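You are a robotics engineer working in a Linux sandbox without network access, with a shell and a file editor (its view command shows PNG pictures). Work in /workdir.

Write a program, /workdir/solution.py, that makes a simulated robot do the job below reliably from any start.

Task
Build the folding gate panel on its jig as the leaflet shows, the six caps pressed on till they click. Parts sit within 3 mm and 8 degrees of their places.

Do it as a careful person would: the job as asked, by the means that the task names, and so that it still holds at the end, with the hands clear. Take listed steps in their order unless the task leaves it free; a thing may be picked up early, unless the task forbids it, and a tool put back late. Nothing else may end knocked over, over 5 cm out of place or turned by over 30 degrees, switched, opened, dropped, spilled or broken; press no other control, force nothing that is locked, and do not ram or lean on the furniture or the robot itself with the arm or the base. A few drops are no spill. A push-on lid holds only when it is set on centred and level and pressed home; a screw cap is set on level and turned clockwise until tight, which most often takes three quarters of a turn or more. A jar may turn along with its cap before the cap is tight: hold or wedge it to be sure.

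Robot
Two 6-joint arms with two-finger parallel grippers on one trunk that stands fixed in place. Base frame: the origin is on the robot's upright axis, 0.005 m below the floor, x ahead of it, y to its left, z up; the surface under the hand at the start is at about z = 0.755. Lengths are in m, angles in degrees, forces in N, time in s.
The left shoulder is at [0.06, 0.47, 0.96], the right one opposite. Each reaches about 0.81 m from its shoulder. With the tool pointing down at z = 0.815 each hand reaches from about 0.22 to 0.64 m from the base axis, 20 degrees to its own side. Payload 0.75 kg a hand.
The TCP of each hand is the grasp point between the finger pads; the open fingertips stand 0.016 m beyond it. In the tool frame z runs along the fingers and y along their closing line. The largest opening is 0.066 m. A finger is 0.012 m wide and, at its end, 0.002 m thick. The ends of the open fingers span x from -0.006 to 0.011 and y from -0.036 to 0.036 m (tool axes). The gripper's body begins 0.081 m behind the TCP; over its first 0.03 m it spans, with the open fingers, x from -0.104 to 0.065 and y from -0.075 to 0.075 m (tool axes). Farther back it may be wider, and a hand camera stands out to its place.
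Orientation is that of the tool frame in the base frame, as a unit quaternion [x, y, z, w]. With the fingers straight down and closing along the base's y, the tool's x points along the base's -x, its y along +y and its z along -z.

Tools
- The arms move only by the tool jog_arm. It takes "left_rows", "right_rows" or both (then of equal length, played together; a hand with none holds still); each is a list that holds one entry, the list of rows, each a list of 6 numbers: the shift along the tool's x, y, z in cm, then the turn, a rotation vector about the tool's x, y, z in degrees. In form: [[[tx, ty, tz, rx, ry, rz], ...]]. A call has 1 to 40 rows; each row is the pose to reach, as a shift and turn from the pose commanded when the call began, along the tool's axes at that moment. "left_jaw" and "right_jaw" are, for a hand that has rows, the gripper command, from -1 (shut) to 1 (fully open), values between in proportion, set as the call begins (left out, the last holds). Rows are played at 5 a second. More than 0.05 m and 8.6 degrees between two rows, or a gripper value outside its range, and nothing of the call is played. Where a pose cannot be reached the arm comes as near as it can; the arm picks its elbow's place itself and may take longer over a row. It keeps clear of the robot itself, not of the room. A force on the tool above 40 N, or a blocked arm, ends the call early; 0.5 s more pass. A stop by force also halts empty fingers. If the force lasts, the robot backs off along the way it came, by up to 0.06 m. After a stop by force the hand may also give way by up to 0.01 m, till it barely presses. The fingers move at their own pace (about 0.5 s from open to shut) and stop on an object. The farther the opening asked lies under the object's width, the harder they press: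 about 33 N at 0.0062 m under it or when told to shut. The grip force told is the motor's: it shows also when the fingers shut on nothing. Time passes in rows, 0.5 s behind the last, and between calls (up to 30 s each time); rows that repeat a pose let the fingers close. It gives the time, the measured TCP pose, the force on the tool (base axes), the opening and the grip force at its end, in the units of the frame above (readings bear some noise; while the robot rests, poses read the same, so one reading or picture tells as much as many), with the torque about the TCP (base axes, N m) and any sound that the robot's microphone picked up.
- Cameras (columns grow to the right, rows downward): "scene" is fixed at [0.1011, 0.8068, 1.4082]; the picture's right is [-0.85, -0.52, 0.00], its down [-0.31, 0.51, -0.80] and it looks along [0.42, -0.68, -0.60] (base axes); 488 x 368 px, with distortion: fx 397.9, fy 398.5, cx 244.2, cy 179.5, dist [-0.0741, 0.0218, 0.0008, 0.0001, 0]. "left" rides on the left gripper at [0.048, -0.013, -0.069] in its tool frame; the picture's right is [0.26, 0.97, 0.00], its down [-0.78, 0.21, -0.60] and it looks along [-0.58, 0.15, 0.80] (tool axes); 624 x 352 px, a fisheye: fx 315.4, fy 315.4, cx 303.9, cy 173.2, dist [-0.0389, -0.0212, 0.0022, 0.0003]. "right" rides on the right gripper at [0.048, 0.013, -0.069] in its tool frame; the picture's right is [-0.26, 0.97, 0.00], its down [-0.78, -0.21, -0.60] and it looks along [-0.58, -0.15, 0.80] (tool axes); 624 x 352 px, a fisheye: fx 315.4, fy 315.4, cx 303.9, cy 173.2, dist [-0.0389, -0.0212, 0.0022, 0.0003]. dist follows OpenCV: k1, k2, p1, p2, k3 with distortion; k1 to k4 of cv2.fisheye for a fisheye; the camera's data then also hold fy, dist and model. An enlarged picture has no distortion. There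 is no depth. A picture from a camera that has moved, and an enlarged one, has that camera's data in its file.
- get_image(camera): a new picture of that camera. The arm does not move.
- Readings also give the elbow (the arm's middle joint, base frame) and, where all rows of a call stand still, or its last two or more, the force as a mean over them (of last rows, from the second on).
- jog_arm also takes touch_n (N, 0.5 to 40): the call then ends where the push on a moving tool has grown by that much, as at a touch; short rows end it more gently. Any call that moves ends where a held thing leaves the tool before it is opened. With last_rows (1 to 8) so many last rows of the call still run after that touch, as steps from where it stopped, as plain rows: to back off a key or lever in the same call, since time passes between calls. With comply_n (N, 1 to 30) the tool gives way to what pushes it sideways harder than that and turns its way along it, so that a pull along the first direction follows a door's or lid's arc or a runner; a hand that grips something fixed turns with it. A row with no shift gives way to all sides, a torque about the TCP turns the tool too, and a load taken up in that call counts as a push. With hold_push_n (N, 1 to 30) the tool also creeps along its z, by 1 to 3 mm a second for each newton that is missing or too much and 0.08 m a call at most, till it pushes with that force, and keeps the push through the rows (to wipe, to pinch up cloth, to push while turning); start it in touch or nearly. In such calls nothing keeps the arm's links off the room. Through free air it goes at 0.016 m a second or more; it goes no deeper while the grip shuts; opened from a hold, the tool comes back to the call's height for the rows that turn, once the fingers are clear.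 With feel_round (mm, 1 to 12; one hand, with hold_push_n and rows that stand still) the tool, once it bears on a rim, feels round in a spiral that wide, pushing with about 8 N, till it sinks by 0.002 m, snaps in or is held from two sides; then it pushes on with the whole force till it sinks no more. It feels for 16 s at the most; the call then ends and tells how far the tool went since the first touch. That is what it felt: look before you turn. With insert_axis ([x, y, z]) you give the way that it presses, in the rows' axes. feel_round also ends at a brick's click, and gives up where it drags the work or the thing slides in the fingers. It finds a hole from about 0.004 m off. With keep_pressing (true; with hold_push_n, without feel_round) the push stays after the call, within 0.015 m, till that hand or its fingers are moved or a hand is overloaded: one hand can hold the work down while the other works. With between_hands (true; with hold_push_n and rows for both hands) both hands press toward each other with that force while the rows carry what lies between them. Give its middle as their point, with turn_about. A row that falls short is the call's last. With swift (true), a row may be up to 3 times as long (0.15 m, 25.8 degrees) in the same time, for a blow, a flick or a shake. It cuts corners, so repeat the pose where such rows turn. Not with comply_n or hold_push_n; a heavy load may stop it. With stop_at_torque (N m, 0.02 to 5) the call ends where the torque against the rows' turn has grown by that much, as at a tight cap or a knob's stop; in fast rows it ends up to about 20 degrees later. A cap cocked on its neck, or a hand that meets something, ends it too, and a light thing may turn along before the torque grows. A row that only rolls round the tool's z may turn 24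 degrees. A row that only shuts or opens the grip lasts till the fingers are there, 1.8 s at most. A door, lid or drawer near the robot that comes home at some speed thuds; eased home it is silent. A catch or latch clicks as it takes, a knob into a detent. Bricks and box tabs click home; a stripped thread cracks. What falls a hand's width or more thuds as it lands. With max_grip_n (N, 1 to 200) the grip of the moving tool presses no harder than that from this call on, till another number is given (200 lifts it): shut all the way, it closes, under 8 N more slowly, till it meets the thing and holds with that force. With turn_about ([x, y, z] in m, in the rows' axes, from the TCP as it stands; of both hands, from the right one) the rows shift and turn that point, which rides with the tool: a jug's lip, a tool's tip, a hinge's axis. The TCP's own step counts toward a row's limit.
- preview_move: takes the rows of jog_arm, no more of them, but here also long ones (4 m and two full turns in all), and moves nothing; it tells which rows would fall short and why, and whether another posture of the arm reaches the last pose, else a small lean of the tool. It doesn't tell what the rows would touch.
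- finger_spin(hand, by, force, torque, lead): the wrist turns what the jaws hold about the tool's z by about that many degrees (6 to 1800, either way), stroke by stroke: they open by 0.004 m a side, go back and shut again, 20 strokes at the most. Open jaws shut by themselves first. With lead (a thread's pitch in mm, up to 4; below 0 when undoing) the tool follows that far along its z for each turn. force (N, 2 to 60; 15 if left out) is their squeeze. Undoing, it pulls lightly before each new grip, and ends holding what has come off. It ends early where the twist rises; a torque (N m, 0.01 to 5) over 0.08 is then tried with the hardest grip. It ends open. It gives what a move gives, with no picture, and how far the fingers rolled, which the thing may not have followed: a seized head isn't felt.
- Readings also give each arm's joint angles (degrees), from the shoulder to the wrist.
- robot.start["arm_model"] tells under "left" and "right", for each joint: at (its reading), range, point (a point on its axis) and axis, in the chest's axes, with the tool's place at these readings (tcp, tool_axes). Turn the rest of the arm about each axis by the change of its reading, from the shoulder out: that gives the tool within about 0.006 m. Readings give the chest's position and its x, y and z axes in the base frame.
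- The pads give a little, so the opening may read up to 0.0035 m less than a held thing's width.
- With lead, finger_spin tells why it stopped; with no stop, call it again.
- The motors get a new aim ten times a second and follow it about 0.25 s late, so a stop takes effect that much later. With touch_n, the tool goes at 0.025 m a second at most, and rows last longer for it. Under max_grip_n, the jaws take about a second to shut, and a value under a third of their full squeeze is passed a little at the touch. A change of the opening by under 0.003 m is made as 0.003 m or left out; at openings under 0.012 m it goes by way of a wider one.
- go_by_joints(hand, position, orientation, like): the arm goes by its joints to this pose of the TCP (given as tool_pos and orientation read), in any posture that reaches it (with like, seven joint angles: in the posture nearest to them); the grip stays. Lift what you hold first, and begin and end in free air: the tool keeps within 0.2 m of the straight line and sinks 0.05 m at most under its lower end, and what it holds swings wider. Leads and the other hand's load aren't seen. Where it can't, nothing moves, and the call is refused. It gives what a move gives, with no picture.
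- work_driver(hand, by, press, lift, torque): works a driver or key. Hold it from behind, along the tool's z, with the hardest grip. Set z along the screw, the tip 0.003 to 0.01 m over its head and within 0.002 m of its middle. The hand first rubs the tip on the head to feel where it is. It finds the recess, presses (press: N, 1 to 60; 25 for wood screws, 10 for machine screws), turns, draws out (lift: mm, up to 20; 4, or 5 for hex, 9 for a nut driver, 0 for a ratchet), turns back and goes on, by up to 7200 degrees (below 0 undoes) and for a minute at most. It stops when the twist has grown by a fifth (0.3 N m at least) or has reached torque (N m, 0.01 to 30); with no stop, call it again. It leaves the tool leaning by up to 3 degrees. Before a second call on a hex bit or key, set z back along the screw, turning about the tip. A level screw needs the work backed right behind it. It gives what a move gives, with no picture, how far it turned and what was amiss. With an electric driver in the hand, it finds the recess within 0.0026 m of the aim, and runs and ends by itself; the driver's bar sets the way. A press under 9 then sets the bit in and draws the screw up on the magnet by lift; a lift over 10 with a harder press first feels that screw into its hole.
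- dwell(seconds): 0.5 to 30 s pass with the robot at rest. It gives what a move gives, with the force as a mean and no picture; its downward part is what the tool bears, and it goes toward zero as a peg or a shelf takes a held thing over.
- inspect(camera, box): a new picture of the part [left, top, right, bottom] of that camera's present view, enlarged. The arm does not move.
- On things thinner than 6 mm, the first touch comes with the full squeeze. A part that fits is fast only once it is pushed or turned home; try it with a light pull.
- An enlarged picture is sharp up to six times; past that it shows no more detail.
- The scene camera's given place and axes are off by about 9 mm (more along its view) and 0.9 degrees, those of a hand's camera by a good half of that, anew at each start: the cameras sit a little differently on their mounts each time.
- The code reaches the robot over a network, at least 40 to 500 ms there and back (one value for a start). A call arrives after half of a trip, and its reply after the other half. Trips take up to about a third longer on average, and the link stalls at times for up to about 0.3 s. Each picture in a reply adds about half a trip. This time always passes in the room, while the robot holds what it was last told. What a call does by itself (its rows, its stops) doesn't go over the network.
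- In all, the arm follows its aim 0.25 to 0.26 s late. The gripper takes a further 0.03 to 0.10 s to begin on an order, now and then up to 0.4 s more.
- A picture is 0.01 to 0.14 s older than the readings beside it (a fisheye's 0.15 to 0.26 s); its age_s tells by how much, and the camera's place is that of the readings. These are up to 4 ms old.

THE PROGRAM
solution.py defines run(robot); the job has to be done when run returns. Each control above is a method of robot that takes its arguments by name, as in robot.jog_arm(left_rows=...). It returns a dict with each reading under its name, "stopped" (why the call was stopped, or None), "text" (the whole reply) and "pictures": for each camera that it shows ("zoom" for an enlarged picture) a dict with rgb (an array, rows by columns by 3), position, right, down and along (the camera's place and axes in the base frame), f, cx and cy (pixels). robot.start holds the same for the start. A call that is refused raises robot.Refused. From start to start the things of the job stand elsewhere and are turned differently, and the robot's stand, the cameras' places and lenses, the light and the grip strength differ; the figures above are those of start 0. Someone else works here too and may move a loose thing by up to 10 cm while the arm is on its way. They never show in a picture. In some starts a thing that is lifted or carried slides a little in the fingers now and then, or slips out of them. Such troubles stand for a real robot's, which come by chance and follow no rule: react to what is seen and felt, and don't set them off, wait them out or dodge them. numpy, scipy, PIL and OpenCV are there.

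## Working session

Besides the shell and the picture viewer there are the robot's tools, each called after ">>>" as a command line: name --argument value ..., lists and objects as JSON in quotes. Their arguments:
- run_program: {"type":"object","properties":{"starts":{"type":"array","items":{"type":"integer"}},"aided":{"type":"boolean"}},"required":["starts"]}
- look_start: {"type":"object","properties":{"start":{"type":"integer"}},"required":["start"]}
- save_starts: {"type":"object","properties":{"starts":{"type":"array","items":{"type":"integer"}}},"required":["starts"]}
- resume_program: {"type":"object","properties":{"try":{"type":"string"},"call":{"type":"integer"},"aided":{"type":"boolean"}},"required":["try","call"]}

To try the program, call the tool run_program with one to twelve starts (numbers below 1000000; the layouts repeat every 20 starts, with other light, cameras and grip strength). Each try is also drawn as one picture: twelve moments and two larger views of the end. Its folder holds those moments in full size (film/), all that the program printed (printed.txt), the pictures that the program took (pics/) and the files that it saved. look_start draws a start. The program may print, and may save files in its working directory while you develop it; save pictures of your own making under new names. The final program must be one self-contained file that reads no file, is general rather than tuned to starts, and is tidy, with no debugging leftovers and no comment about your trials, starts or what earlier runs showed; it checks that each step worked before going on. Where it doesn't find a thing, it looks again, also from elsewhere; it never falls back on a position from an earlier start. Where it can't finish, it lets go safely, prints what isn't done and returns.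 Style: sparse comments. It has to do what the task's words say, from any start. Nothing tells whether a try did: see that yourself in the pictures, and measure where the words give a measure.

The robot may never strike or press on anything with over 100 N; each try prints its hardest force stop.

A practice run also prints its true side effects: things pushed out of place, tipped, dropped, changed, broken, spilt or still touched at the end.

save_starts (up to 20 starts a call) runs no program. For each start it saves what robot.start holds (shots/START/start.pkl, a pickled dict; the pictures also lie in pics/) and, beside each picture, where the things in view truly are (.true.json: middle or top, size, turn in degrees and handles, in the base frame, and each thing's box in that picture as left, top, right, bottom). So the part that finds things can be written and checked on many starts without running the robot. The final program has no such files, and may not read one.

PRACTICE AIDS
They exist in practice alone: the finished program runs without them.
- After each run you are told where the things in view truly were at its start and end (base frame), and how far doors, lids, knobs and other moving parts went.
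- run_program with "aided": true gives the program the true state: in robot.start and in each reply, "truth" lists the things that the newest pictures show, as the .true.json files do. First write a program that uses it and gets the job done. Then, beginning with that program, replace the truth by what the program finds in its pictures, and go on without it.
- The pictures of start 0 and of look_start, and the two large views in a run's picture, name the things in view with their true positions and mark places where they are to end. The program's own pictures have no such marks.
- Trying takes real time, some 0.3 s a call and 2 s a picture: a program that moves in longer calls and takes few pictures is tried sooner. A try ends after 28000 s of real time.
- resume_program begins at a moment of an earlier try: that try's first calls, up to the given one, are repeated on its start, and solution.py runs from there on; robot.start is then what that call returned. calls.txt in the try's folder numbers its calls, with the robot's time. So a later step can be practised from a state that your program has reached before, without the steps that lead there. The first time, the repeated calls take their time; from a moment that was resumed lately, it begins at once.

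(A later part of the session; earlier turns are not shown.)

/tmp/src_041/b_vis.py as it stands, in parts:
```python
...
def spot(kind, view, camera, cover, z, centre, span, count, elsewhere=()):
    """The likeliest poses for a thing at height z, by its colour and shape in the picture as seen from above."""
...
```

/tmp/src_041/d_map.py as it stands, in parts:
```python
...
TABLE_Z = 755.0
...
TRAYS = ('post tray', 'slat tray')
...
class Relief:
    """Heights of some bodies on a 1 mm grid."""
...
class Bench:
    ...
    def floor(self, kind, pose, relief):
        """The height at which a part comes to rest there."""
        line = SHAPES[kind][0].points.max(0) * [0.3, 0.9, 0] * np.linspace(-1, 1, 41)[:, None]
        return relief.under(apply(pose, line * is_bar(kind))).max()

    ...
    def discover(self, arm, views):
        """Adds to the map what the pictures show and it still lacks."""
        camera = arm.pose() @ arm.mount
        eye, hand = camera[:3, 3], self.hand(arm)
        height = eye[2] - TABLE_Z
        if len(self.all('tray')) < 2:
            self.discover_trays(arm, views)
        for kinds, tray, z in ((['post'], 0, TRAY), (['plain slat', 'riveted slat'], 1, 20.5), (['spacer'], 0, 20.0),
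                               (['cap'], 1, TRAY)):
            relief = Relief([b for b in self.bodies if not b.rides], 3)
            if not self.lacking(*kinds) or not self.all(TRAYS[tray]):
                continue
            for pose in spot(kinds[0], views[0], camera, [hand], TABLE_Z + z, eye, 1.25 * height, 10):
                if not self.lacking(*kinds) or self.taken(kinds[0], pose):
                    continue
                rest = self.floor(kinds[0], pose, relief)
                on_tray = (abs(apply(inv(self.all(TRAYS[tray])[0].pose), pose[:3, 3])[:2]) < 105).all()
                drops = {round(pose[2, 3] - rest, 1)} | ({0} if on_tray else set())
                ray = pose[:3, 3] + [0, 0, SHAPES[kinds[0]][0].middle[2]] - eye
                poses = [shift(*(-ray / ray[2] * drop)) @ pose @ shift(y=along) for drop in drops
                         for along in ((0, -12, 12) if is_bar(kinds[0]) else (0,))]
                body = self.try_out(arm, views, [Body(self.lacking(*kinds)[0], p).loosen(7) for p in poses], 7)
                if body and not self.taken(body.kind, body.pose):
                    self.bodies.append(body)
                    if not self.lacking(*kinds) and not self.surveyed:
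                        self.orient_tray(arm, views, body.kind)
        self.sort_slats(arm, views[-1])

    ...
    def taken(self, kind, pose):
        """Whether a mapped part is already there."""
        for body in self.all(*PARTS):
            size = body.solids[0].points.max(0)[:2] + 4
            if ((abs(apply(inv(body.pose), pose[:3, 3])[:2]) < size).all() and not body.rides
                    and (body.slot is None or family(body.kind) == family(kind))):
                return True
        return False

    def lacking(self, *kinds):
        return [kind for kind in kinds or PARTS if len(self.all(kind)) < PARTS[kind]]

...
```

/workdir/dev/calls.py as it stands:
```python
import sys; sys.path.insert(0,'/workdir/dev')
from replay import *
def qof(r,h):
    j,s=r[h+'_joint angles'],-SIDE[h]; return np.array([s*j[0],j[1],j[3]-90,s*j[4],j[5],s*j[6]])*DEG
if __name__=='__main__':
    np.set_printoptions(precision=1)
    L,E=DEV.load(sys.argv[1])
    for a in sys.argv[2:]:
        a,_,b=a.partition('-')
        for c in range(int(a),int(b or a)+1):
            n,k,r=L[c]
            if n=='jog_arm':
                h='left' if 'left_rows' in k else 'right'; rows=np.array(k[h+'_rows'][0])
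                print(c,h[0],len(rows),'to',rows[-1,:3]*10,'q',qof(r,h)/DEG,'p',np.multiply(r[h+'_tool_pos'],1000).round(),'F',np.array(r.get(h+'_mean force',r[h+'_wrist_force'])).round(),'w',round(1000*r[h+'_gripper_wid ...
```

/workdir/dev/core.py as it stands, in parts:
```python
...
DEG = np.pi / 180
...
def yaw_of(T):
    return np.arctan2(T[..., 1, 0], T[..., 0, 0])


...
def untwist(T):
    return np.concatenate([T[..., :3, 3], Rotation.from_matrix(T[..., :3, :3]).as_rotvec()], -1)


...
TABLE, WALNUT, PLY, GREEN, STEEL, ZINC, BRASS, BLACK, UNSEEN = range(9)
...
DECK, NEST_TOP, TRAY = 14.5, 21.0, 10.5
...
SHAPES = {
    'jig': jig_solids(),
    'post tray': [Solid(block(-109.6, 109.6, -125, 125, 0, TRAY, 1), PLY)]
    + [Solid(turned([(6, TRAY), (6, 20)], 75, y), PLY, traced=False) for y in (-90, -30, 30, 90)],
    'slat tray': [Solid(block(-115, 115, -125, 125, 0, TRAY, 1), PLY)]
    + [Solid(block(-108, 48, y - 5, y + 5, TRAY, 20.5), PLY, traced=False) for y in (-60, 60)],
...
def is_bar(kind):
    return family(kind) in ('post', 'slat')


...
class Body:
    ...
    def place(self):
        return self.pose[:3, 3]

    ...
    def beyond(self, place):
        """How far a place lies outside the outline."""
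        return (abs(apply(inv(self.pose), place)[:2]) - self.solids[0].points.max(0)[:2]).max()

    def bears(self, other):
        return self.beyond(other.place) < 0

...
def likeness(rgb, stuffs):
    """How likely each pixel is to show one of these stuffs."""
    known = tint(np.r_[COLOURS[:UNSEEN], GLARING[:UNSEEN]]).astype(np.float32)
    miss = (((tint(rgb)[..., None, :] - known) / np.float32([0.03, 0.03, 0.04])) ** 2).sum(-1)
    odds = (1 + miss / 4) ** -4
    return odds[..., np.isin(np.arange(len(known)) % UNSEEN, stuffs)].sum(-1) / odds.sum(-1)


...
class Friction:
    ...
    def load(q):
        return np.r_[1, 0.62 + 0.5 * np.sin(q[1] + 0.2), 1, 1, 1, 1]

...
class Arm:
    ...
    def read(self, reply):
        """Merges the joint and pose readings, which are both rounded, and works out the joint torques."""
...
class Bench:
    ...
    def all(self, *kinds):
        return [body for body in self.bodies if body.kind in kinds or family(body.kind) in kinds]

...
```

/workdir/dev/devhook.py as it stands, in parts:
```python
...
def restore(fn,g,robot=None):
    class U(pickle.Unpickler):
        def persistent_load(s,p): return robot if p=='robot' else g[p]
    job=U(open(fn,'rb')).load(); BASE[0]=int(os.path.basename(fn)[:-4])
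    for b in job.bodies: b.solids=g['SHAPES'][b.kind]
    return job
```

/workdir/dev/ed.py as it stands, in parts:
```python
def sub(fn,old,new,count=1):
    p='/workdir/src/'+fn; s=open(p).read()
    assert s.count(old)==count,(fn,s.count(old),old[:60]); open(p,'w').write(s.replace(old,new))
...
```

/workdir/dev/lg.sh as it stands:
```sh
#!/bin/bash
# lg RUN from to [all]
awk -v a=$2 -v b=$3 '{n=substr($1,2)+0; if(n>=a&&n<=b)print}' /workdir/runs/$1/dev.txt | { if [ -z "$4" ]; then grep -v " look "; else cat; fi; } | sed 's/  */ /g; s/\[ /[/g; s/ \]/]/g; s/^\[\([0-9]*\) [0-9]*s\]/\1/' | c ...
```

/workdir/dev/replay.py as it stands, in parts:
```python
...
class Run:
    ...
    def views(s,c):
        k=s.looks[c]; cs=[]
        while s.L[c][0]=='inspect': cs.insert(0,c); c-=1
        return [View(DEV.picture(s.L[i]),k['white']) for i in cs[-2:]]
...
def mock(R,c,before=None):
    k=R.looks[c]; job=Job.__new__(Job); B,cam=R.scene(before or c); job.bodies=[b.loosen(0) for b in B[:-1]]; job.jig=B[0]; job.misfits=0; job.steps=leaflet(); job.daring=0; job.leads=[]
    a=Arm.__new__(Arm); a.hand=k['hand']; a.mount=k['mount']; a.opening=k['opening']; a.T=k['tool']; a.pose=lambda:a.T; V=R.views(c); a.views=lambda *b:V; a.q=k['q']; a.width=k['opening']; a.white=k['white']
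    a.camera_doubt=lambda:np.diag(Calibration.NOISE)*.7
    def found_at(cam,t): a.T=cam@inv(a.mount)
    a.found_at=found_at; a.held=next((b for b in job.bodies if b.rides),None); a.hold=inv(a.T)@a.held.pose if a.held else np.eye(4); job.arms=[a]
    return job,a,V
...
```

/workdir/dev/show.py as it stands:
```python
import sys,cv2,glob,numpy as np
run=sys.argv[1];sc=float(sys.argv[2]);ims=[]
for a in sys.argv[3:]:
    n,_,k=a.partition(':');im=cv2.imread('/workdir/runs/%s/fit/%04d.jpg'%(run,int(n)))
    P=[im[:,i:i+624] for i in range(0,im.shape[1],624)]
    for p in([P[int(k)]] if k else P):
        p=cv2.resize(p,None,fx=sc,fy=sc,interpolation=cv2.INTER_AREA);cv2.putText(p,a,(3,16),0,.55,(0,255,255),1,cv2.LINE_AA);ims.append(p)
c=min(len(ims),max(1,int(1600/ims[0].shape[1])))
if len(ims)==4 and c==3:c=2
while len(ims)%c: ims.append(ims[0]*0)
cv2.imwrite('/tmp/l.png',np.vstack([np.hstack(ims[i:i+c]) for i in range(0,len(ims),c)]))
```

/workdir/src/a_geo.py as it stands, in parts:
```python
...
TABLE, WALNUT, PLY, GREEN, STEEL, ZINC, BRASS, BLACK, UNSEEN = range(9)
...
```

```bash
cd /workdir && cat > /tmp/t2.py <<'EOF'
import sys,time; sys.path.insert(0,'/workdir/dev')
import core; from core import *
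np.set_printoptions(precision=1,suppress=True)
L,E=DEV.load('041_start20007')
job=DEV.restore('/workdir/runs/041_start20007/cp/644.pkl',vars(core))
J=inv(job.jig.pose)
for b in job.all('slat'): print(b.kind,bool(b.slot),untwist(J@b.pose)[:3],round(yaw_of(J@b.pose)/DEG),b.match,b.detail)
for e in E:
    if 630<=e[0]<=663 and e[1]=='try': print(e[0],e[2]['kind'],untwist(J@e[2]['pose'])[:3],round(yaw_of(J@e[2]['pose'])/DEG),e[2]['all'][:4])
EOF
python /tmp/t2.py | sed 's/np.float[0-9]*//g' | cut -c1-170; cat src/b_vis.py
```

```text
riveted slat True [-62.7   0.   28.5] -36 0.9438202247191011 0.8
plain slat True [61.7  1.1 32.5] -144 0.0 0.6
riveted slat True [61.6  0.9 28.5] -36 0.0 0.6
plain slat False [-66.2  17.2  36.5] -36 0.9393939393939394 0.6
635 plain slat [-171.9    7.7    0. ] -6 [((0.1), (0.06), 247), ((0.13), (0.14), 240), ((0.1), (0.06), 247)]
635 plain slat [   0.6 -131.8   14.5] 90 [((0.33), (0.1), 219), ((0.35), (0.11), 199), ((0.34), (0.08), 225)]
635 plain slat [-263.2 -104.3   10.5] 83 [((0.34), (0.09), 237), ((0.34), (0.1), 244), ((0.34), (0.08), 218)]
635 plain slat [-132.1  142.    14.5] 82 [((0.16), (0.08), 253), ((0.17), (0.08), 252), ((0.12), (0.06), 270)]
635 plain slat [-140.   169.6   10.5] -15 [((0.14), (0.06), 205), ((0.14), (0.11), 237), ((0.16), (0.1), 186)]
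635 plain slat [-256.9  117.    20.5] 15 [((0.08), (0.07), 50), ((0.0), (0.02), 84), ((0.07), (0.2), 28)]
635 plain slat [-88.  166.3  45.5] -25 [((0.1), (0.13), 200), ((0.08), (0.12), 203), ((0.11), (0.13), 200)]
638 plain slat [-171.3   12.5    0. ] -8 [((0.08), (0.09), 238), ((0.12), (0.12), 217), ((0.09), (0.03), 233)]
638 plain slat [ -14.4 -131.9   14.5] 90 [((0.34), (0.1), 220), ((0.33), (0.09), 217), ((0.33), (0.09), 228)]
638 plain slat [-272.9 -103.3   10.5] 83 [((0.31), (0.1), 249), ((0.31), (0.09), 253), ((0.33), (0.04), 224)]
638 plain slat [-82.   10.2  32.5] -23 [((0.17), (0.15), 138), ((0.11), (0.02), 223), ((0.13), (0.28), 110)]
638 plain slat [-148.7  144.7   14.5] 82 [((0.18), (0.09), 251), ((0.17), (0.09), 251), ((0.2), (0.06), 308)]
638 plain slat [-179.4  208.     0. ] 84 [((0.15), (0.05), 127), ((0.15), (0.05), 126), ((0.17), (0.05), 111)]
638 plain slat [156.1 -57.8  14.5] 0 [((0.02), (0.12), 55), ((0.0), (0.13), 58), ((0.02), (0.12), 57)]
641 plain slat [-289.5 -101.2   10.5] 83 [((0.35), (0.08), 182), ((0.34), (0.1), 184), ((0.34), (0.08), 181)]
641 plain slat [-168.6    7.1   10.5] -7 [((0.27), (0.11), 220), ((0.33), (0.14), 203), ((0.26), (0.05), 230)]
641 plain slat [-413.2   17.8   10.5] -7 [((0.34), (0.03), 199), ((0.33), (0.04), 211), ((0.38), (0.03), 173)]
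641 plain slat [-229.8  156.2   14. ] 83 [((0.32), (0.07), 226), ((0.28), (0.08), 250), ((0.33), (0.04), 203)]
641 plain slat [-168.4  -67.8   10.5] -2 [((0.44), (0.04), 241), ((0.43), (0.04), 234), ((0.51), (0.05), 198)]
641 plain slat [-234.7  213.9    0. ] 84 [((0.07), (0.02), 295), ((0.08), (0.02), 276), ((0.08), (0.02), 272)]
641 plain slat [-127.8   67.1   36.5] 90 [((0.04), (0.04), 89), ((0.07), (0.05), 68), ((0.06), (0.04), 111)]
644 plain slat [-302.4  -99.9   10.5] 83 [((0.4), (0.12), 133), ((0.41), (0.15), 134), ((0.4), (0.05), 134)]
644 plain slat [-172.   -41.    10.5] -3 [((0.5), (0.08), 153), ((0.43), (0.08), 146), ((0.53), (0.06), 139)]
644 plain slat [-66.2  17.2  36.5] -36 [((0.94), (0.6), 64), ((0.94), (0.6), 66), ((0.9), (0.6), 61)]
650 plain slat [-60.6  16.7  31.3] -36 [((0.13), (0.12), 258), ((0.18), (0.31), 210), ((0.15), (0.15), 255), ((0.09), (0.09), 237)]
654 plain slat [   5.7 -131.    14.5] 90 [((0.3), (0.06), 116), ((0.29), (0.06), 115), ((0.31), (0.12), 122)]
654 plain slat [208.7 -19.7   0. ] 0 [((0.39), (0.13), 110), ((0.41), (0.15), 109), ((0.36), (0.06), 113)]
654 plain slat [140.5   5.5  21. ] 7 [((0.08), (0.23), 71), ((0.07), (0.07), 68), ((0.21), (0.28), 67)]
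654 plain slat [-42.9 132.3  14.5] 90 [((0.33), (0.08), 234), ((0.31), (0.08), 227), ((0.3), (0.07), 238)]
654 plain slat [ 47.8 361.8   0. ] -20 [((0.0), (0.06), 65), ((0.04), (0.2), 72), ((0.0), (0.06), 61)]
654 plain slat [-110.1  202.1    0. ] 84 [((0.08), (0.02), 292), ((0.07), (0.02), 300), ((0.09), (0.02), 245)]
654 plain slat [-170.3 -106.6   21. ] 83 [((0.19), (0.14), 118), ((0.14), (0.12), 132), ((0.18), (0.11), 118)]
657 plain slat [   2.3 -131.1   14.5] 90 [((0.33), (0.08), 119), ((0.32), (0.11), 120), ((0.31), (0.05), 119)]
657 plain slat [208.5 -26.8   0. ] 0 [((0.41), (0.13), 110), ((0.41), (0.14), 109), ((0.4), (0.07), 110)]
657 plain slat [147.5  35.   14.5] 0 [((0.05), (0.13), 61), ((0.07), (0.19), 58), ((0.08), (0.28), 59)]
657 plain slat [-42.9 132.3  14.5] 90 [((0.34), (0.07), 231), ((0.32), (0.08), 228), ((0.31), (0.07), 243)]
657 plain slat [ 48.2 366.5   0. ] -22 [((0.03), (0.15), 75), ((0.03), (0.15), 75), ((0.0), (0.06), 66)]
657 plain slat [-150.4 -110.7   21. ] 82 [((0.17), (0.08), 124), ((0.15), (0.14), 131), ((0.18), (0.11), 116)]
657 plain slat [-107.4  201.8    0. ] 84 [((0.07), (0.02), 290), ((0.07), (0.02), 301), ((0.1), (0.02), 252)]
660 plain slat [-298.1 -100.2   10.5] 83 [((0.33), (0.06), 183), ((0.33), (0.09), 182), ((0.33), (0.08), 180)]
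660 plain slat [-167.1   17.2   10.5] -7 [((0.3), (0.13), 197), ((0.32), (0.09), 187), ((0.3), (0.09), 210)]
660 plain slat [-412.8   19.8   10.5] -7 [((0.33), (0.03), 207), ((0.32), (0.04), 218), ((0.37), (0.03), 178)]
660 plain slat [-231.4  156.5   14. ] 83 [((0.33), (0.08), 218), ((0.28), (0.08), 248), ((0.35), (0.05), 198)]
660 plain slat [-168.8  -59.8   10.5] -2 [((0.43), (0.05), 237), ((0.44), (0.05), 234), ((0.48), (0.05), 225)]
660 plain slat [-97.2  70.6  36.5] 92 [((0.09), (0.05), 79), ((0.17), (0.2), 24), ((0.07), (0.04), 98)]
663 plain slat [-301.2 -100.    10.5] 83 [((0.39), (0.05), 143), ((0.39), (0.11), 148), ((0.4), (0.05), 141)]
663 plain slat [-66.   17.   36.5] -36 [((0.91), (0.6), 77), ((0.75), (0.21), 83), ((0.93), (0.6), 67)]


# ---------------------------------------------------------------- vision

WIDE, MEDIUM, NARROW = [0, 0, 624, 352], [60, 0, 548, 352], [128, 0, 480, 346]


def tint(rgb):
    total = rgb.sum(-1) + 24
    return np.stack([1.3 * (rgb[..., 0] - rgb[..., 1]) / total, (rgb[..., 1] - rgb[..., 2]) / total,
                     0.09 * np.log(total)], -1)


def white_of(rgb):
    """The colour of the table top: the bright, pale part of the picture."""
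    pixels = rgb[::4, ::4].reshape(-1, 3).astype(float)
    pale = pixels[(np.ptp(pixels, axis=1) < 0.25 * pixels.max(1)) & (pixels.max(1) > 60)]
    if len(pale) < 100:
        return COLOURS[TABLE]
    return np.median(pale[pale.sum(1) >= np.percentile(pale.sum(1), 30)], axis=0)


class View:
    """An enlarged, and so undistorted, picture of a hand camera."""

    def __init__(self, picture, white):
        self.f, self.centre = picture['f'], np.array([picture['cx'], picture['cy']]) - 0.5
        self.image = cv2.GaussianBlur((picture['rgb'] * (COLOURS[TABLE] / white)).astype(np.float32), (0, 0), 0.7)
        self.size = np.array(self.image.shape[1::-1])

    def pixels(self, points):
        return points[..., :2] / np.maximum(points[..., 2:], 1e-3) * self.f + self.centre

    def rays(self, pixels):
        rays = np.c_[(pixels - self.centre) / self.f, np.ones(len(pixels))]
        return rays / norm(rays, axis=1)[:, None]

    def shows(self, pixels):
        return ((pixels > 4) & (pixels < self.size - 5)).all(-1)

    def colours(self, pixels):
        pixels = np.clip(pixels, -1e4, 1e4).astype(np.float32)
        return cv2.remap(self.image, pixels[..., 0], pixels[..., 1], cv2.INTER_LINEAR,
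                         borderMode=cv2.BORDER_REPLICATE)


def cast(bodies, camera, rays):
    """Depth, stuff and body index that each ray meets first."""
    depth, stuff, owner = np.full(len(rays), 1e4), np.full(len(rays), TABLE), np.full(len(rays), -1)
    for index, body in enumerate(bodies):
        seen = inv(body.pose) @ camera
        local = rays @ seen[:3, :3].T
        for solid in body.solids:
            t = solid.hit(seen[:3, 3], local)
            first = t < depth
            depth[first], stuff[first], owner[first] = t[first], solid.stuff, index
    return depth, stuff, owner


def outline_points(bodies, camera, view):
    """Points along all outlines. Columns: place, direction, body index, stuff, end of the body (0 on long sides)."""
    rows = [np.zeros((0, 9))]
    for index, body in enumerate(bodies):
        seen = inv(camera) @ body.pose
        eye = inv(seen)[:3, 3]
        for solid in body.solids:
            if not solid.traced:
                continue
            a, b = solid.outline(eye)
            if solid.stuff in (STEEL, BRASS) and not body.toppled:
                # Upright metal faces mirror what lies around them, so only their upper edges show.
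                upper = np.minimum(a[:, 2], b[:, 2]) > solid.middle[2]
                a, b = a[upper], b[upper]
            length = norm(b - a, axis=1)
            end = np.sign(a[:, 1] + b[:, 1]) * (length < 20)
            a, b = apply(seen, a), apply(seen, b)
            steps = length * view.f / np.maximum((a[:, 2] + b[:, 2]) / 2, 60)
            steps /= np.where(length > 20, np.clip(steps.sum() / 120, 3, 9), 2.5)
            steps = np.minimum(steps, length / np.where(length > 20, 2, 0.4)) + 1e-9
            run = np.r_[0, np.cumsum(steps)]
            at = np.arange(0.5, run[-1])
            k = np.searchsorted(run, at) - 1
            along = b[k] - a[k]
            rows.append(np.c_[a[k] + along * ((at - run[k]) / steps[k])[:, None], along,
                              np.tile([index, solid.stuff], (len(k), 1)), end[k]])
    rows = np.concatenate(rows)
    return rows[(rows[:, 2] > 15) & view.shows(view.pixels(rows[:, :3]))]


class Edges:
    """The visible outline points of the map in one view, with the picture's edges across each."""

    def __init__(self, bodies, camera, view, reach, traced):
        rows = outline_points(bodies[:traced], camera, view)
        pixels, distance = view.pixels(rows[:, :3]), norm(rows[:, :3], axis=1)
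        along = view.pixels(rows[:, :3] + 1e-3 * rows[:, 3:6]) - pixels
        normal = along[:, ::-1] * [1, -1] / (norm(along, axis=1)[:, None] + 1e-12)
        both = view.rays(np.r_[pixels - 0.7 * normal, pixels + 0.7 * normal])
        depth, stuff, owner = [x.reshape(2, -1) for x in cast(bodies, camera, both)]
        own = (owner == rows[:, 6]) & (stuff == rows[:, 7]) & (abs(depth - distance) < 20)
        normal[own[1]] *= -1
        behind = np.where(own[1], stuff[0], stuff[1])
        keep = ((own[0] ^ own[1]) & (behind != rows[:, 7]) & (behind != UNSEEN)
                & (np.where(own[1], depth[0], depth[1]) > distance - 2))
        self.view, self.pixels, self.normal = view, pixels[keep], normal[keep]
        self.points, self.owner, self.end = rows[keep, :3], rows[keep, 6].astype(int), rows[keep, 8]
        if keep.any():
            self.reach = max(3.0, reach * view.f / np.median(self.points[:, 2]))
            self.search(rows[keep, 7].astype(int), behind[keep])

    def search(self, stuff, behind):
        step = max(1.0, self.reach / 20)
        count = np.ceil(self.reach / step) + 3
        offsets = np.arange(-count, count + 1) * step
        line = self.pixels[:, None] + self.normal[:, None] * offsets[:, None]
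        beside = (self.normal[:, ::-1] * [1.5, -1.5])[:, None]
        colours = sum(self.view.colours(line + k * beside) for k in (-1, 0, 1)) / 3
        sharp = norm(colours[:, 2:] - colours[:, :-2], axis=-1)
        a, b, c = sharp[:, 1:-3], sharp[:, 2:-2], sharp[:, 3:-1]
        peak = (b >= a) & (b > c)
        self.offsets = offsets[3:-3] + step * np.where(peak, 0.5 * (a - c) / np.minimum(a - 2 * b + c, -1e-6), 0)
        tints = tint(colours)

        def score(inside):
            contrast = tint(COLOURS[behind]) - tint(inside)
            g = (tints * (contrast / np.maximum((contrast ** 2).sum(1), 0.04 ** 2)[:, None])[:, None]).sum(-1)
            broad, fine = (g[:, 6:] + g[:, 5:-1] - g[:, 1:-5] - g[:, :-6]) / 2, g[:, 4:-2] - g[:, 2:-4]
            return np.where(peak & (broad > 0.25), np.sqrt(np.clip(broad, 0, 1.2) * np.clip(fine, 0, 1)), 0)
        self.scores = np.maximum(score(COLOURS[stuff]), 0.7 * score(GLARING[stuff]))

    def linearise(self, bodies, camera, camera_doubt):
        """Sets how far each point moves across its edge for each doubt of the camera and the bodies."""
        P = self.points
        g = np.c_[self.normal, -(self.normal * P[:, :2]).sum(1) / P[:, 2]] * self.view.f / P[:, 2:]
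        still = ~np.array([body.rides for body in bodies])[self.owner]
        columns = [-(np.c_[g, np.cross(P, g)] * still[:, None]) @ camera_doubt]
        for index, body in enumerate(bodies):
            mine, back = self.owner == index, inv(body.pose) @ camera
            local = g[mine] @ back[:3, :3].T
            columns.append(np.zeros((len(P), body.doubt.shape[1])))
            columns[-1][mine] = np.c_[local, np.cross(apply(back, P[mine]), local)] @ body.doubt
        # Blur and bevels make a whole outline look a little wider or narrower, which must not pass for depth.
        swelling = (self.owner[:, None] == np.arange(len(bodies))) * (0.1 + 0.06 * self.view.f / P[:, 2:])
        self.slopes = np.hstack(columns + [swelling])

    def choose(self, change, spread):
        miss = self.offsets - (self.slopes @ change)[:, None]
        weights = self.scores * np.exp(-miss ** 2 / (2 * spread ** 2))
        best = np.arange(len(miss)), weights.argmax(1)
        allowed = np.maximum(1.5, 0.4 * self.view.f / self.points[:, 2])
        self.found = (weights[best] > 0.1) & (abs(miss[best]) < allowed)
        return self.offsets[best], weights[best] / spread ** 2


def judge(body, end, found, *normal):
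    """Sets the share of a body's outline that was found: in all, and at its worse end or in its worst direction."""
    body.edges, body.match = len(found), found.sum() / max(len(found), 1)
    if body.kind == 'jig':
        normal = np.array(normal)
        shares = np.linalg.solve(normal @ normal.T + 10 * np.eye(2), (normal * found) @ normal.T + 6 * np.eye(2))
        body.detail = np.linalg.eigvals(shares).real.min()
    else:
        body.detail = min((found[end == e].sum() + 1.2) / (np.sum(end == e) + 2) for e in (-1, 1))


def fit(bodies, camera, camera_doubt, views, reach, traced=None):
    """Moves the camera and the bodies, within their doubts, till the outlines lie on the pictures' edges."""
    first_camera, first_poses = camera, [body.pose for body in bodies]
    ends = np.cumsum([camera_doubt.shape[1]] + [body.doubt.shape[1] for body in bodies])
    state, change = np.zeros((2, ends[-1] + len(bodies)))
    for radius in np.geomspace(reach, 1.2, max(2, int(np.ceil(np.log(reach / 1.2) / np.log(2.3))) + 1)):
        sets = [e for e in (Edges(bodies, camera, view, radius, traced) for view in views) if len(e.points)]
        for edges in sets:
            edges.linearise(bodies, camera, camera_doubt)
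        change[:ends[-1]] = 0
        for share in (0.6, 0.42, 0.3, 0.21, 0.15, 0.12):
            information, pull = np.eye(len(state)), -state
            for edges in sets:
                offset, weight = edges.choose(change, max(edges.reach * share, 1.0))
                information = information + edges.slopes.T @ (edges.slopes * weight[:, None])
                pull = pull + edges.slopes.T @ (weight * offset)
            change = np.linalg.solve(information, pull)
        state[:ends[-1]] += change[:ends[-1]]
        camera = first_camera @ twist(camera_doubt @ state[:ends[0]])
        for body, pose, part in zip(bodies, first_poses, np.split(state, ends)[1:]):
            body.pose = (camera @ inv(first_camera) if body.rides else np.eye(4)) @ pose @ twist(body.doubt @ part)
    rows = np.concatenate([np.zeros((0, 5))] + [np.c_[e.owner, e.end, e.found, e.normal] for e in sets])
    for index, body in enumerate(bodies[:traced]):
        judge(body, *rows[rows[:, 0] == index, 1:].T)
    DEV.fitted(sets)  # DEV
    return camera


def likeness(rgb, stuffs):
    """How likely each pixel is to show one of these stuffs."""
    known = tint(np.r_[COLOURS[:UNSEEN], GLARING[:UNSEEN]]).astype(np.float32)
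    miss = (((tint(rgb)[..., None, :] - known) / np.float32([0.03, 0.03, 0.04])) ** 2).sum(-1)
    odds = (1 + miss / 4) ** -4
    return odds[..., np.isin(np.arange(len(known)) % UNSEEN, stuffs)].sum(-1) / odds.sum(-1)


def spot(kind, view, camera, cover, z, centre, span, count, elsewhere=()):
    """The likeliest poses for a thing at height z, by its colour and shape in the picture as seen from above."""
    solid = SHAPES[kind][0]
    stuffs = {PLY: (PLY, GREEN, BRASS, WALNUT), ZINC: (ZINC, TABLE)}.get(solid.stuff, (solid.stuff,))
    width, length, top = np.ptp(solid.points, axis=0)
    cell = 5.0 if width > 50 else 1.5 if length > 50 else 1.0
    line = np.arange(-span, span, cell)
    grid = np.stack(np.broadcast_arrays(centre[0] + line, centre[1] + line[:, None], z + top), -1)
    pixels = view.pixels(apply(inv(camera), grid))
    coarse = np.stack(np.meshgrid(*[np.arange(2, n, 4) for n in view.size]), -1)
    hidden = (cast(cover, camera, view.rays(coarse.reshape(-1, 2)))[2] >= 0).reshape(coarse.shape[:2])
    column, row = np.moveaxis(np.clip(pixels // 4, 0, view.size // 4 - 1).astype(int), -1, 0)
    alike = likeness(view.colours(pixels), stuffs)
    if solid.stuff == PLY:
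        alike = cv2.morphologyEx(alike, cv2.MORPH_CLOSE, np.ones((7, 7)))
    evidence = (2 * alike - 1) * (view.shows(pixels) & ~hidden[row, column])
    for body in elsewhere:
        evidence[(abs(apply(inv(body.pose), grid)[..., :2]) < body.solids[0].points.max(0)[:2]).all(-1)] = -1
    half = int(solid.radius / cell) + 5
    found = []
    for yaw in np.arange(0, 180, 5 if width > 50 else 3 if length > 50 else 180) * DEG:
        corners = (apply(spin('z', yaw), solid.points)[:, :2] / cell + half).round().astype(np.int32)
        inside = cv2.fillConvexPoly(np.zeros((2 * half + 1,) * 2, np.float32), cv2.convexHull(corners), 1)
        around = cv2.dilate(inside, cv2.getStructuringElement(cv2.MORPH_ELLIPSE, (9, 9))) - inside
        score = cv2.filter2D(evidence.astype(np.float32), -1, (inside / inside.sum() - around / around.sum()) / 2,
                             borderType=cv2.BORDER_CONSTANT)
        peaks = (score == cv2.dilate(score, np.ones((11, 11)))) & (score > 0.15)
        found += [(s, level(x, y, z, yaw)) for s, (x, y, _) in zip(score[peaks], grid[peaks])]
    poses = []
    for _, pose in sorted(found, key=lambda f: -f[0]):
        steps = [inv(other) @ pose for other in poses]
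        if not any((abs(s[:2, 3]) < [0.7 * width, 0.7 * length]).all() and abs(wrap(yaw_of(s), np.pi)) < 30 * DEG
                   for s in steps):
            poses.append(pose)
            if len(poses) == count:
                break
    return poses
```

>>> resume_program --try "041_start20007" --call 530 --aided true

```text
start 20007: the program ran to its end; ended at 2797 s after 1002 calls; force stops 0; side effects: none; picture: runs/042_start20007/film.png
truly, at the start (base frame, m): gate jig middle [0.667, -0.487, 0.77], turned -124.0 degrees; gate post middle [0.814, -0.217, 0.786], turned -118.0 degrees; gate post middle [0.836, -0.175, 0.786], turned -118.0 degrees; gate post middle [0.859, -0.133, 0.786], turned -118.0 degrees; riveted slat middle [0.511, -0.682, 0.786], turned -124.0 degrees; plain slat middle [0.534, -0.648, 0.783], turned -124.0 degrees; riveted slat middle [0.465, -0.749, 0.786], turned -124.0 degrees; plain slat middle [0.488, -0.715, 0.783], turned -124.0 degrees; brass spacer middle [0.706, -0.228, 0.782], turned -118.0 degrees; brass spacer middle [0.759, -0.256, 0.782], turned -118.0 degrees; brass spacer middle [0.812, -0.285, 0.782], turned -118.0 degrees; brass spacer middle [0.865, -0.313, 0.782], turned -118.0 degrees; press cap middle [0.347, -0.737, 0.777], turned -34.0 degrees; press cap middle [0.376, -0.636, 0.766], turned 85.0 degrees; press cap middle [0.394, -0.752, 0.777], turned -171.0 degrees; press cap middle [0.44, -0.813, 0.777], turned -14.0 degrees
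truly, at the end (base frame, m): gate jig middle [0.662, -0.496, 0.77], turned -126.0 degrees; gate post middle [0.735, -0.396, 0.789], turned -126.0 degrees; gate post middle [0.661, -0.496, 0.789], turned -126.0 degrees; gate post middle [0.588, -0.597, 0.789], turned -126.0 degrees; riveted slat middle [0.625, -0.547, 0.793], turned -162.0 degrees; plain slat middle [0.598, -0.664, 0.762], turned -118.0 degrees; riveted slat middle [0.698, -0.446, 0.793], turned 17.0 degrees; plain slat middle [0.698, -0.446, 0.794], turned 90.0 degrees; brass spacer middle [0.52, -0.547, 0.79], turned -171.0 degrees; brass spacer middle [0.804, -0.446, 0.79], turned -146.0 degrees; brass spacer middle [0.812, -0.285, 0.782], turned -118.0 degrees; brass spacer middle [0.865, -0.313, 0.782], turned -118.0 degrees; press cap middle [0.316, -0.742, 0.777], turned -41.0 degrees; press cap middle [0.373, -0.634, 0.766], turned 82.0 degrees; press cap middle [0.361, -0.763, 0.777], turned -178.0 degrees; press cap middle [0.399, -0.829, 0.777], turned -21.0 degrees
Trying again: the fingers do not get round the plain slat.
Trying again: no arm can bring a plain slat to its place.
Trying again: no spare plain slat is to be seen.
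Trying again: no arm can bring a plain slat to its place.
Trying again: no spare plain slat is to be seen.
Trying again: the plain slat is not where it should be.
Trying again: no spare plain slat is to be seen.
Giving up a plain slat could not be fitted
While withdrawing: the slat tray cannot be moved.
['plain slat']
real 2126 s cpu 317 s
```

```bash
cd /workdir && dev/lg.sh 042_start20007 0 2000 | grep "PLAN\|TROUBLE\|DONE\|DRAG\|TAKE" | uniq -f1 | head -40; ls runs/042_start20007/fit | head -50 | tr '\n' ' '; ls runs/042_start20007/cp | tr '\n' ' '; cat dev/replay.py | head -60
```

```text
0 PLAN plain slat right tilt 10 off 38 cost 10.03 
13 TAKE miss [7.71 -0.77 14.62] push 5.86 lift 4.69
18 TAKE miss [7.57 -2.05 14.37] push 8.48 lift 4.69
23 TAKE miss [5.54 -1.36 14.16] push 11.05 lift 4.69
23 TROUBLE the fingers do not get round the plain slat
26 TROUBLE no arm can bring a plain slat to its place
36 PLAN shift slat tray 1.26 [36.1 -10.43 -0.12] by [-90. 60. 10.5]
45 DRAG [3.95 4.4 0.34] 9.6
46 DRAG [0.13 1.03 0.25] 9.6
55 TROUBLE no arm can bring a plain slat to its place
67 PLAN shift jig 2.02 [30.08 14.76 0.12] by [-125. -104. 14.5]
79 DRAG [-12.03 -36.76 -0.27] 30.0
80 DRAG [1.54 2.84 -0.21] 30.0
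160 TROUBLE no spare plain slat is to be seen
257 TROUBLE no arm can bring a plain slat to its place
328 TROUBLE no spare plain slat is to be seen
815 PLAN plain slat right tilt 27 off 3 cost 0.97 
821 TROUBLE the plain slat is not where it should be
893 TROUBLE no spare plain slat is to be seen
958 PLAN shift jig 0.59 [-38.4 -7.26 -0.09] by [-125. -104. 14.5]
969 DRAG [9.13 36.49 -2.26] 30.0
970 DRAG [1.24 11.95 -2.05] 30.0
971 DRAG [-7.63 -18.19 -1.26] 30.0
981 PLAN shift jig 1.58 [28.74 -17.01 -0.1] by [0. 104. 14.5]
990 DRAG [-5.66 -12.67 -4.49] 30.0
991 DRAG [-1.38 -7.32 -3.79] 29.6
992 DRAG [-0.23 -4.37 -3.9] 29.6
0003.jpg 0006.jpg 0009.jpg 0030.jpg 0033.jpg 0036.jpg 0040.jpg 0055.jpg 0058.jpg 0061.jpg 0064.jpg 0067.jpg 0071.jpg 0089.jpg 0092.jpg 0095.jpg 0098.jpg 0101.jpg 0104.jpg 0108.jpg 0111.jpg 0114.jpg 0117.jpg 0120.jpg 0123.jpg 0127.jpg 0130.jpg 0133.jpg 0136.jpg 0139.jpg 0142.jpg 0145.jpg 0148.jpg 0151.jpg 0154.jpg 0157.jpg 0160.jpg 0163.jpg 0166.jpg 0169.jpg 0173.jpg 0176.jpg 0179.jpg 0182.jpg 0185.jpg 0188.jpg 0192.jpg 0195.jpg 0198.jpg 0201.jpg 1345.pkl 530.pkl 556.pkl 566.pkl 585.pkl 591.pkl 597.pkl 787.pkl import sys; sys.path.insert(0,'/workdir/dev')
from core import *
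from plot import sheet,plots
class Run:
    def __init__(s,run):
        s.L,s.E=DEV.load(run); s.looks={c:k for c,n,k in s.E if n=='look'}
    def views(s,c):
        k=s.looks[c]; cs=[]
        while s.L[c][0]=='inspect': cs.insert(0,c); c-=1
        return [View(DEV.picture(s.L[i]),k['white']) for i in cs[-2:]]
    def scene(s,c):
        k=s.looks[c]; B=[]
        for kind,pose,rides,e,m,d in k['bodies']:
            b=Body(kind,pose); b.rides=rides; b.edges=e; b.match=m; b.doubt=d; B.append(b)
        h=Body('hand',k['tool'],hand_solids(k['opening'])); h.rides=True
        return B+[h],k['tool']@k['mount']
def crop(e,px,half=30,size=300,dots=True):
    sc=size/(2*half); M=np.array([[sc,0,size/2-sc*px[0]],[0,sc,size/2-sc*px[1]]])
    im=cv2.warpAffine(e.view.image*1.25,M,(size,size),flags=cv2.INTER_CUBIC); im=(255*(np.clip(im,0,255)/255.)**.75).astype(np.uint8)
    if dots:
        for u,f in zip(e.pixels,e.found):
            p=M@np.r_[u,1]
            if (abs(p)<2000).all(): cv2.circle(im,tuple((p*16).astype(int)),22,(0,255,255) if f else (255,0,0),-1,cv2.LINE_AA,4)
    return im
def edges_at(B,cam,v):
    e=Edges(B,cam,v,1.2,None); e.linearise(B,cam,np.zeros((6,0))); e.choose(np.zeros(e.slopes.shape[1]),1.0); return e
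def mock(R,c,before=None):
    k=R.looks[c]; job=Job.__new__(Job); B,cam=R.scene(before or c); job.bodies=[b.loosen(0) for b in B[:-1]]; job.jig=B[0]; job.misfits=0; job.steps=leaflet(); job.daring=0; job.leads=[]
    a=Arm.__new__(Arm); a.hand=k['hand']; a.mount=k['mount']; a.opening=k['opening']; a.T=k['tool']; a.pose=lambda:a.T; V=R.views(c); a.views=lambda *b:V; a.q=k['q']; a.width=k['opening']; a.white=k['white']
    a.camera_doubt=lambda:np.diag(Calibration.NOISE)*.7
    def found_at(cam,t): a.T=cam@inv(a.mount)
    a.found_at=found_at; a.held=next((b for b in job.bodies if b.rides),None); a.hold=inv(a.T)@a.held.pose if a.held else np.eye(4); job.arms=[a]
    return job,a,V
def lines(run,pat):
    return [(int(l.split()[0][1:]),l) for l in open('/workdir/runs/%s/dev.txt'%run) if pat in l]
```

```bash
cd /workdir && python dev/show.py 042_start20007 0.62 58:1 67:1 89:1 95:1 && python dev/calls.py 042_start20007 78-82 | cut -c1-170
```

```text
78 r 4 to [0. 0. 0.] q [ -11.    49.3  -18.2  -26.1   26.9 -146.6] p [ 675. -630.  794.] F [-9.  2.  4.] w 30 []
79 r 14 to [  2.5 -44.6  -1.9] q [ -11.3   51.   -21.9  -20.4   28.3 -153.8] p [ 684. -629.  794.] F [-22.  -2.   6.] w 30 []
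80 r 11 to [ -2.  -37.7  -5.2] q [  -7.1   51.8  -23.5  -23.5   29.7 -150.6] p [ 696. -589.  794.] F [-14.  -6.   1.] w 30 []
81 r 5 to [ 2.8 24.4  3.9] q [  -7.1   51.8  -23.6  -23.5   29.9 -150.4] p [ 696. -589.  794.] F [-8. -1.  2.] w 30 []
82 r 4 to [-0.  0.  0.] q [  -6.6   51.8  -23.7  -23.    29.8 -149.7] p [ 698. -582.  794.] F [-11.   0.   2.] w 44 []
```

View /tmp/l.png

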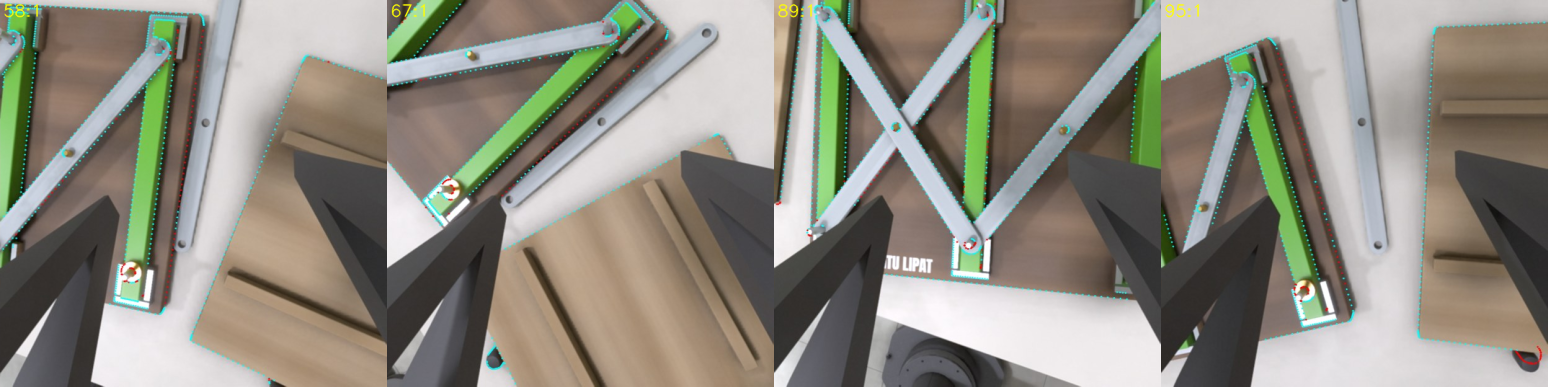

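```bash
cd /workdir && grep -n "COLOURS\|GLARING" -A3 src/a_geo.py | head -20; cat > /tmp/t3.py <<'EOF'
import sys; sys.path.insert(0,'/workdir/dev')
from replay import *
R=Run('042_start20007'); ims=[]
for c in (58,67,95):
    job,a,V=mock(R,c); v=V[0]
    l=likeness(v.image,[ZINC])
    ims.append(np.vstack([cv2.resize(np.clip(v.image,0,255).astype(np.uint8)[...,::-1],(480,346)),cv2.cvtColor(cv2.resize((255*l).astype(np.uint8),(480,346)),cv2.COLOR_GRAY2BGR)]))
cv2.imwrite('/tmp/l.png',np.hstack(ims)); print('ok')
EOF
python /tmp/t3.py
```

```text
120:COLOURS = np.array([[150, 150, 150], [66, 53, 44], [110, 94, 74], [64, 129, 33], [88, 93, 98],
121-                    [112, 122, 131], [82, 64, 27], [29, 30, 33], [0, 0, 0]], float)
122:GLARING = np.array([[150, 150, 150], [84, 69, 58], [128, 111, 89], [130, 185, 100], [170, 172, 178],
123-                    [142, 152, 161], [215, 185, 110], [48, 49, 54], [0, 0, 0]], float)
124-DECK, NEST_TOP, TRAY = 14.5, 21.0, 10.5
125-PITCH, PIN_Y, PIN_TOP, HOLE_Y = 125.0, 85.0, 31.0, 105.4
ok
```

View /tmp/l.png

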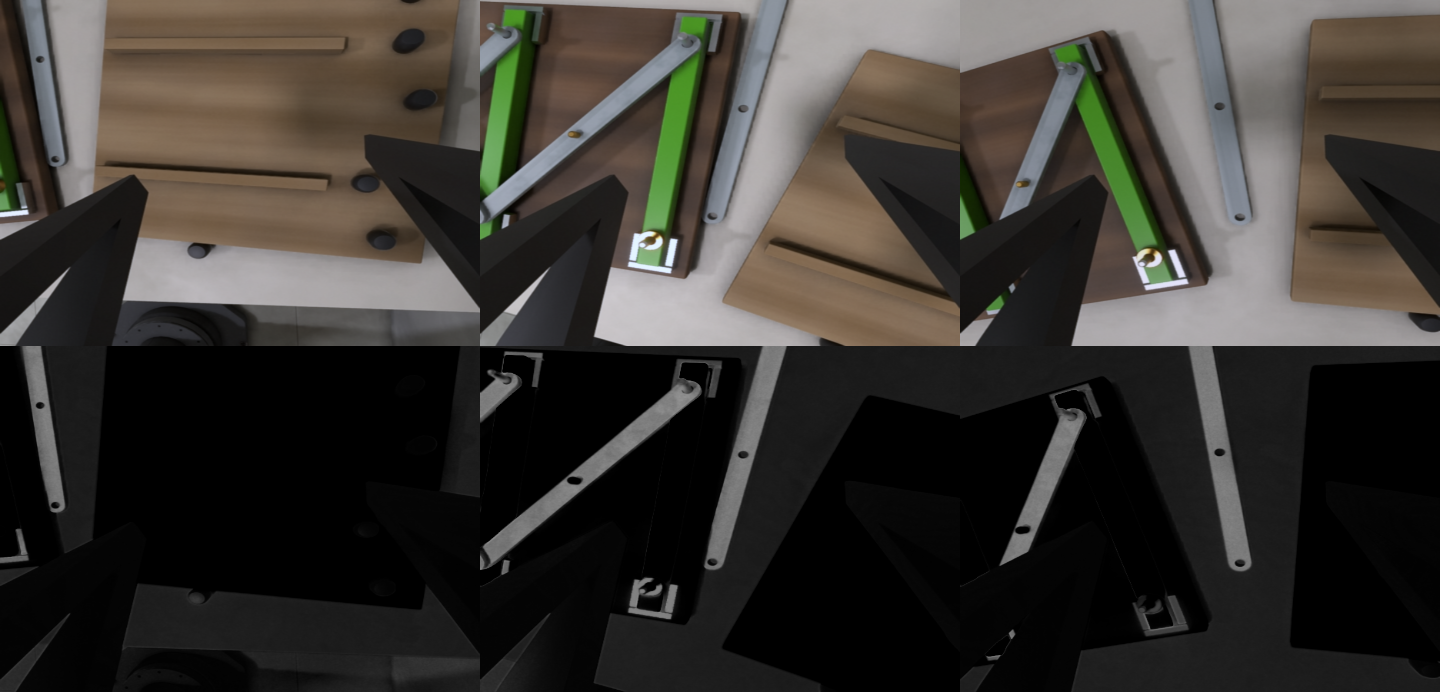

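```bash
cd /workdir && cat > /tmp/e4.py <<'EOF'
import sys; sys.path.insert(0,'/workdir/dev')
from ed import *
sub('b_vis.py',"    stuffs = {PLY: (PLY, GREEN, BRASS, WALNUT), ZINC: (ZINC, TABLE)}.get(solid.stuff, (solid.stuff,))\n",
"    alikes = {PLY: [GREEN, BRASS, WALNUT], ZINC: [TABLE if z > TABLE_Z else STEEL]}\n    stuffs = [solid.stuff] + alikes.get(solid.stuff, [])\n")
s=open('/workdir/src/d_map.py').read()
a=s.index("        for kinds, tray, z in ((['post'], 0, TRAY)"); b=s.index("                ray = pose[:3, 3] + [0, 0, SHAPES")
s=s[:a]+'''        slats = ['plain slat', 'riveted slat']
        searches = [(['post'], 0, TRAY), (slats, 1, 20.5), (['spacer'], 0, 20.0), (['cap'], 1, TRAY)]
        for kinds, tray, z in searches + [(slats, 1, 0.0)] * self.surveyed:
            relief = Relief([b for b in self.bodies if not b.rides], 3)
            if not self.lacking(*kinds) or not self.all(TRAYS[tray]):
                continue
            for pose in spot(kinds[0], views[0], camera, [hand], TABLE_Z + z, eye, 1.25 * height, 10):
                if not self.lacking(*kinds) or self.taken(kinds[0], pose):
                    continue
                drops = {round(pose[2, 3] - self.floor(kinds[0], pose, relief), 1)}
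                if z and self.all(TRAYS[tray])[0].beyond(pose[:3, 3]) < -8:
                    drops.add(0)
                if min(board.beyond(pose[:3, 3]) for board in self.all('jig', 'tray')) > 0:
                    drops.add(z)
'''+s[b:]
open('/workdir/src/d_map.py','w').write(s)
sub('d_map.py',"size = body.solids[0].points.max(0)[:2] + 4\n","size = body.solids[0].points.max(0)[:2] + (7 if is_bar(kind) else 4)\n")
EOF
python /tmp/e4.py; python dev/build.py core; cat > /tmp/t3.py <<'EOF'
import sys,time; sys.path.insert(0,'/workdir/dev')
from replay import *
np.set_printoptions(precision=1,suppress=True)
for run,cs in (('042_start20007',(55,58,61,64,67,89,92,95,98,101,104,108,111)),('041_start20007',(167,170,173,176,523,526,530,635,638,641,644))):
  R=Run(run)
  for c in cs:
    job,a,V=mock(R,c); job.surveyed=True
    job.bodies=[b for b in job.bodies if not(b.kind=='plain slat' and (job.jig.beyond(b.place)>0 and job.all('slat tray')[0].beyond(b.place)>-15 or abs(b.place[2]-TABLE_Z-36.5)<.1))]
    for b in job.all('slat','post'): b.slot=job.jig.bears(b) or None
    n=len(job.bodies); job.discover(a,V)
    print(c,[(b.kind,b.place,round(yaw_of(b.pose)/DEG),round(b.match,2),round(b.detail,2),b.edges) for b in job.bodies[n:]])
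EOF
python /tmp/t3.py | sed 's/np.float[0-9]*//g; s/array//g'
```

```text
55 []
58 []
61 [('plain slat', ([ 745. , -535.6,  791.5]), 6, (0.62), (0.2), 60)]
64 []
67 [('plain slat', ([ 750.9, -542.6,  791.5]), 6, (0.7), (0.4), 54)]
89 []
92 []
95 []
98 []
101 []
104 []
108 []
111 []
167 [('post', ([ 746.1, -199.9,  765.5]), 84, (0.95), (0.81), 265)]
170 []
173 []
176 []
523 [('plain slat', ([ 600.5, -657.2,  755. ]), 57, (0.82), (0.71), 160)]
526 [('plain slat', ([ 601.7, -650.9,  755. ]), 54, (0.78), (0.4), 81)]
530 [('plain slat', ([ 591.8, -652. ,  755. ]), 57, (0.64), (0.22), 188)]
635 [('plain slat', ([ 600.8, -657. ,  755. ]), 57, (0.98), (0.97), 288)]
638 [('plain slat', ([ 600.7, -657. ,  755. ]), 57, (0.96), (0.93), 314)]
641 [('plain slat', ([ 600.3, -656.5,  755. ]), 57, (0.87), (0.38), 199)]
644 [('plain slat', ([ 601.3, -656.3,  755. ]), 57, (0.85), (0.41), 86)]
```

```bash
cd /workdir && grep -n "def picture" -A14 dev/devhook.py; grep -n "def load" -A12 dev/devhook.py; ls runs/042_start20007/pics | head -8 | tr '\n' ' '
```

```text
48:def picture(entry):
49-    p=dict(entry[2]['pictures']['zoom']); p['rgb']=cv2.imread(p['file'])[...,::-1].copy(); return p
50-def checkpoint(job):
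51-    if not SAVE: return
52-    os.makedirs('cp',exist_ok=True)
53-    class P(pickle.Pickler):
54-        def persistent_id(s,o):
55-            if isinstance(o,Proxy): return 'robot'
56-            if isinstance(o,type) and G.get(o.__name__) is o and o.__name__ not in('Rotation',): return o.__name__
57-    P(open('cp/%d.pkl'%(len(LOG)-1+BASE[0]),'wb')).dump(job)
58-BASE=[0]
59-def restore(fn,g,robot=None):
60-    class U(pickle.Unpickler):
61-        def persistent_load(s,p): return robot if p=='robot' else g[p]
62-    job=U(open(fn,'rb')).load(); BASE[0]=int(os.path.basename(fn)[:-4])
41:def load(run):
42-    import glob
43-    d=glob.glob('/workdir/runs/%s*'%run)[0] if not os.path.isdir('/workdir/runs/'+run) else '/workdir/runs/'+run
44-    L,E=pickle.load(open(d+'/log.pkl','rb')); files=sorted(glob.glob(d+'/pics/*_zoom.png'),key=lambda f:int(os.path.basename(f).split('_')[0])); it=iter(files)
45-    for n,k,r in L:
46-        if n=='inspect' and r: r['pictures']['zoom']['file']=next(it,None)
47-    return L,E
48-def picture(entry):
49-    p=dict(entry[2]['pictures']['zoom']); p['rgb']=cv2.imread(p['file'])[...,::-1].copy(); return p
50-def checkpoint(job):
51-    if not SAVE: return
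52-    os.makedirs('cp',exist_ok=True)
53-    class P(pickle.Pickler):
1001_zoom.json 1001_zoom.png 1002_zoom.json 1002_zoom.png 1004_zoom.json 1004_zoom.png 1005_zoom.json 1005_zoom.png 
```

```bash
cd /workdir && sed -i "s/; it=iter(files)/; it=iter(files[-sum(n=='inspect' and bool(r) for n,k,r in L):])/" dev/devhook.py && sed -i "s/,('041_start20007',(167.*/,):/" /tmp/t3.py && python /tmp/t3.py | sed 's/np.float[0-9]*//g; s/array//g'
```

```text
55 [('plain slat', ([ 593.1, -652.3,  755. ]), 57, (0.67), (0.2), 229)]
58 [('plain slat', ([ 601.1, -656.9,  755. ]), 57, (0.96), (0.92), 274)]
61 [('plain slat', ([ 592.1, -650.7,  755. ]), 57, (0.65), (0.06), 259)]
64 [('plain slat', ([ 601. , -656.9,  755. ]), 57, (0.96), (0.96), 279)]
67 [('plain slat', ([ 592. , -650.7,  755. ]), 57, (0.66), (0.2), 265)]
89 [('plain slat', ([ 599.3, -656. ,  755. ]), 56, (0.91), (0.77), 89)]
92 [('plain slat', ([ 600. , -655.6,  755. ]), 56, (0.92), (0.93), 287)]
95 [('plain slat', ([ 600.1, -655.6,  755. ]), 56, (0.93), (0.9), 292)]
98 [('plain slat', ([ 601.5, -657.2,  755. ]), 57, (0.92), (0.68), 165)]
101 [('plain slat', ([ 588.8, -649. ,  755. ]), 57, (0.89), (0.4), 92)]
104 [('plain slat', ([ 598.3, -653.5,  755. ]), 57, (0.85), (0.12), 143)]
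108 [('plain slat', ([ 601.1, -657.1,  755. ]), 57, (0.92), (0.73), 190)]
111 [('plain slat', ([ 601.2, -655.9,  755. ]), 56, (0.94), (0.92), 270)]
```

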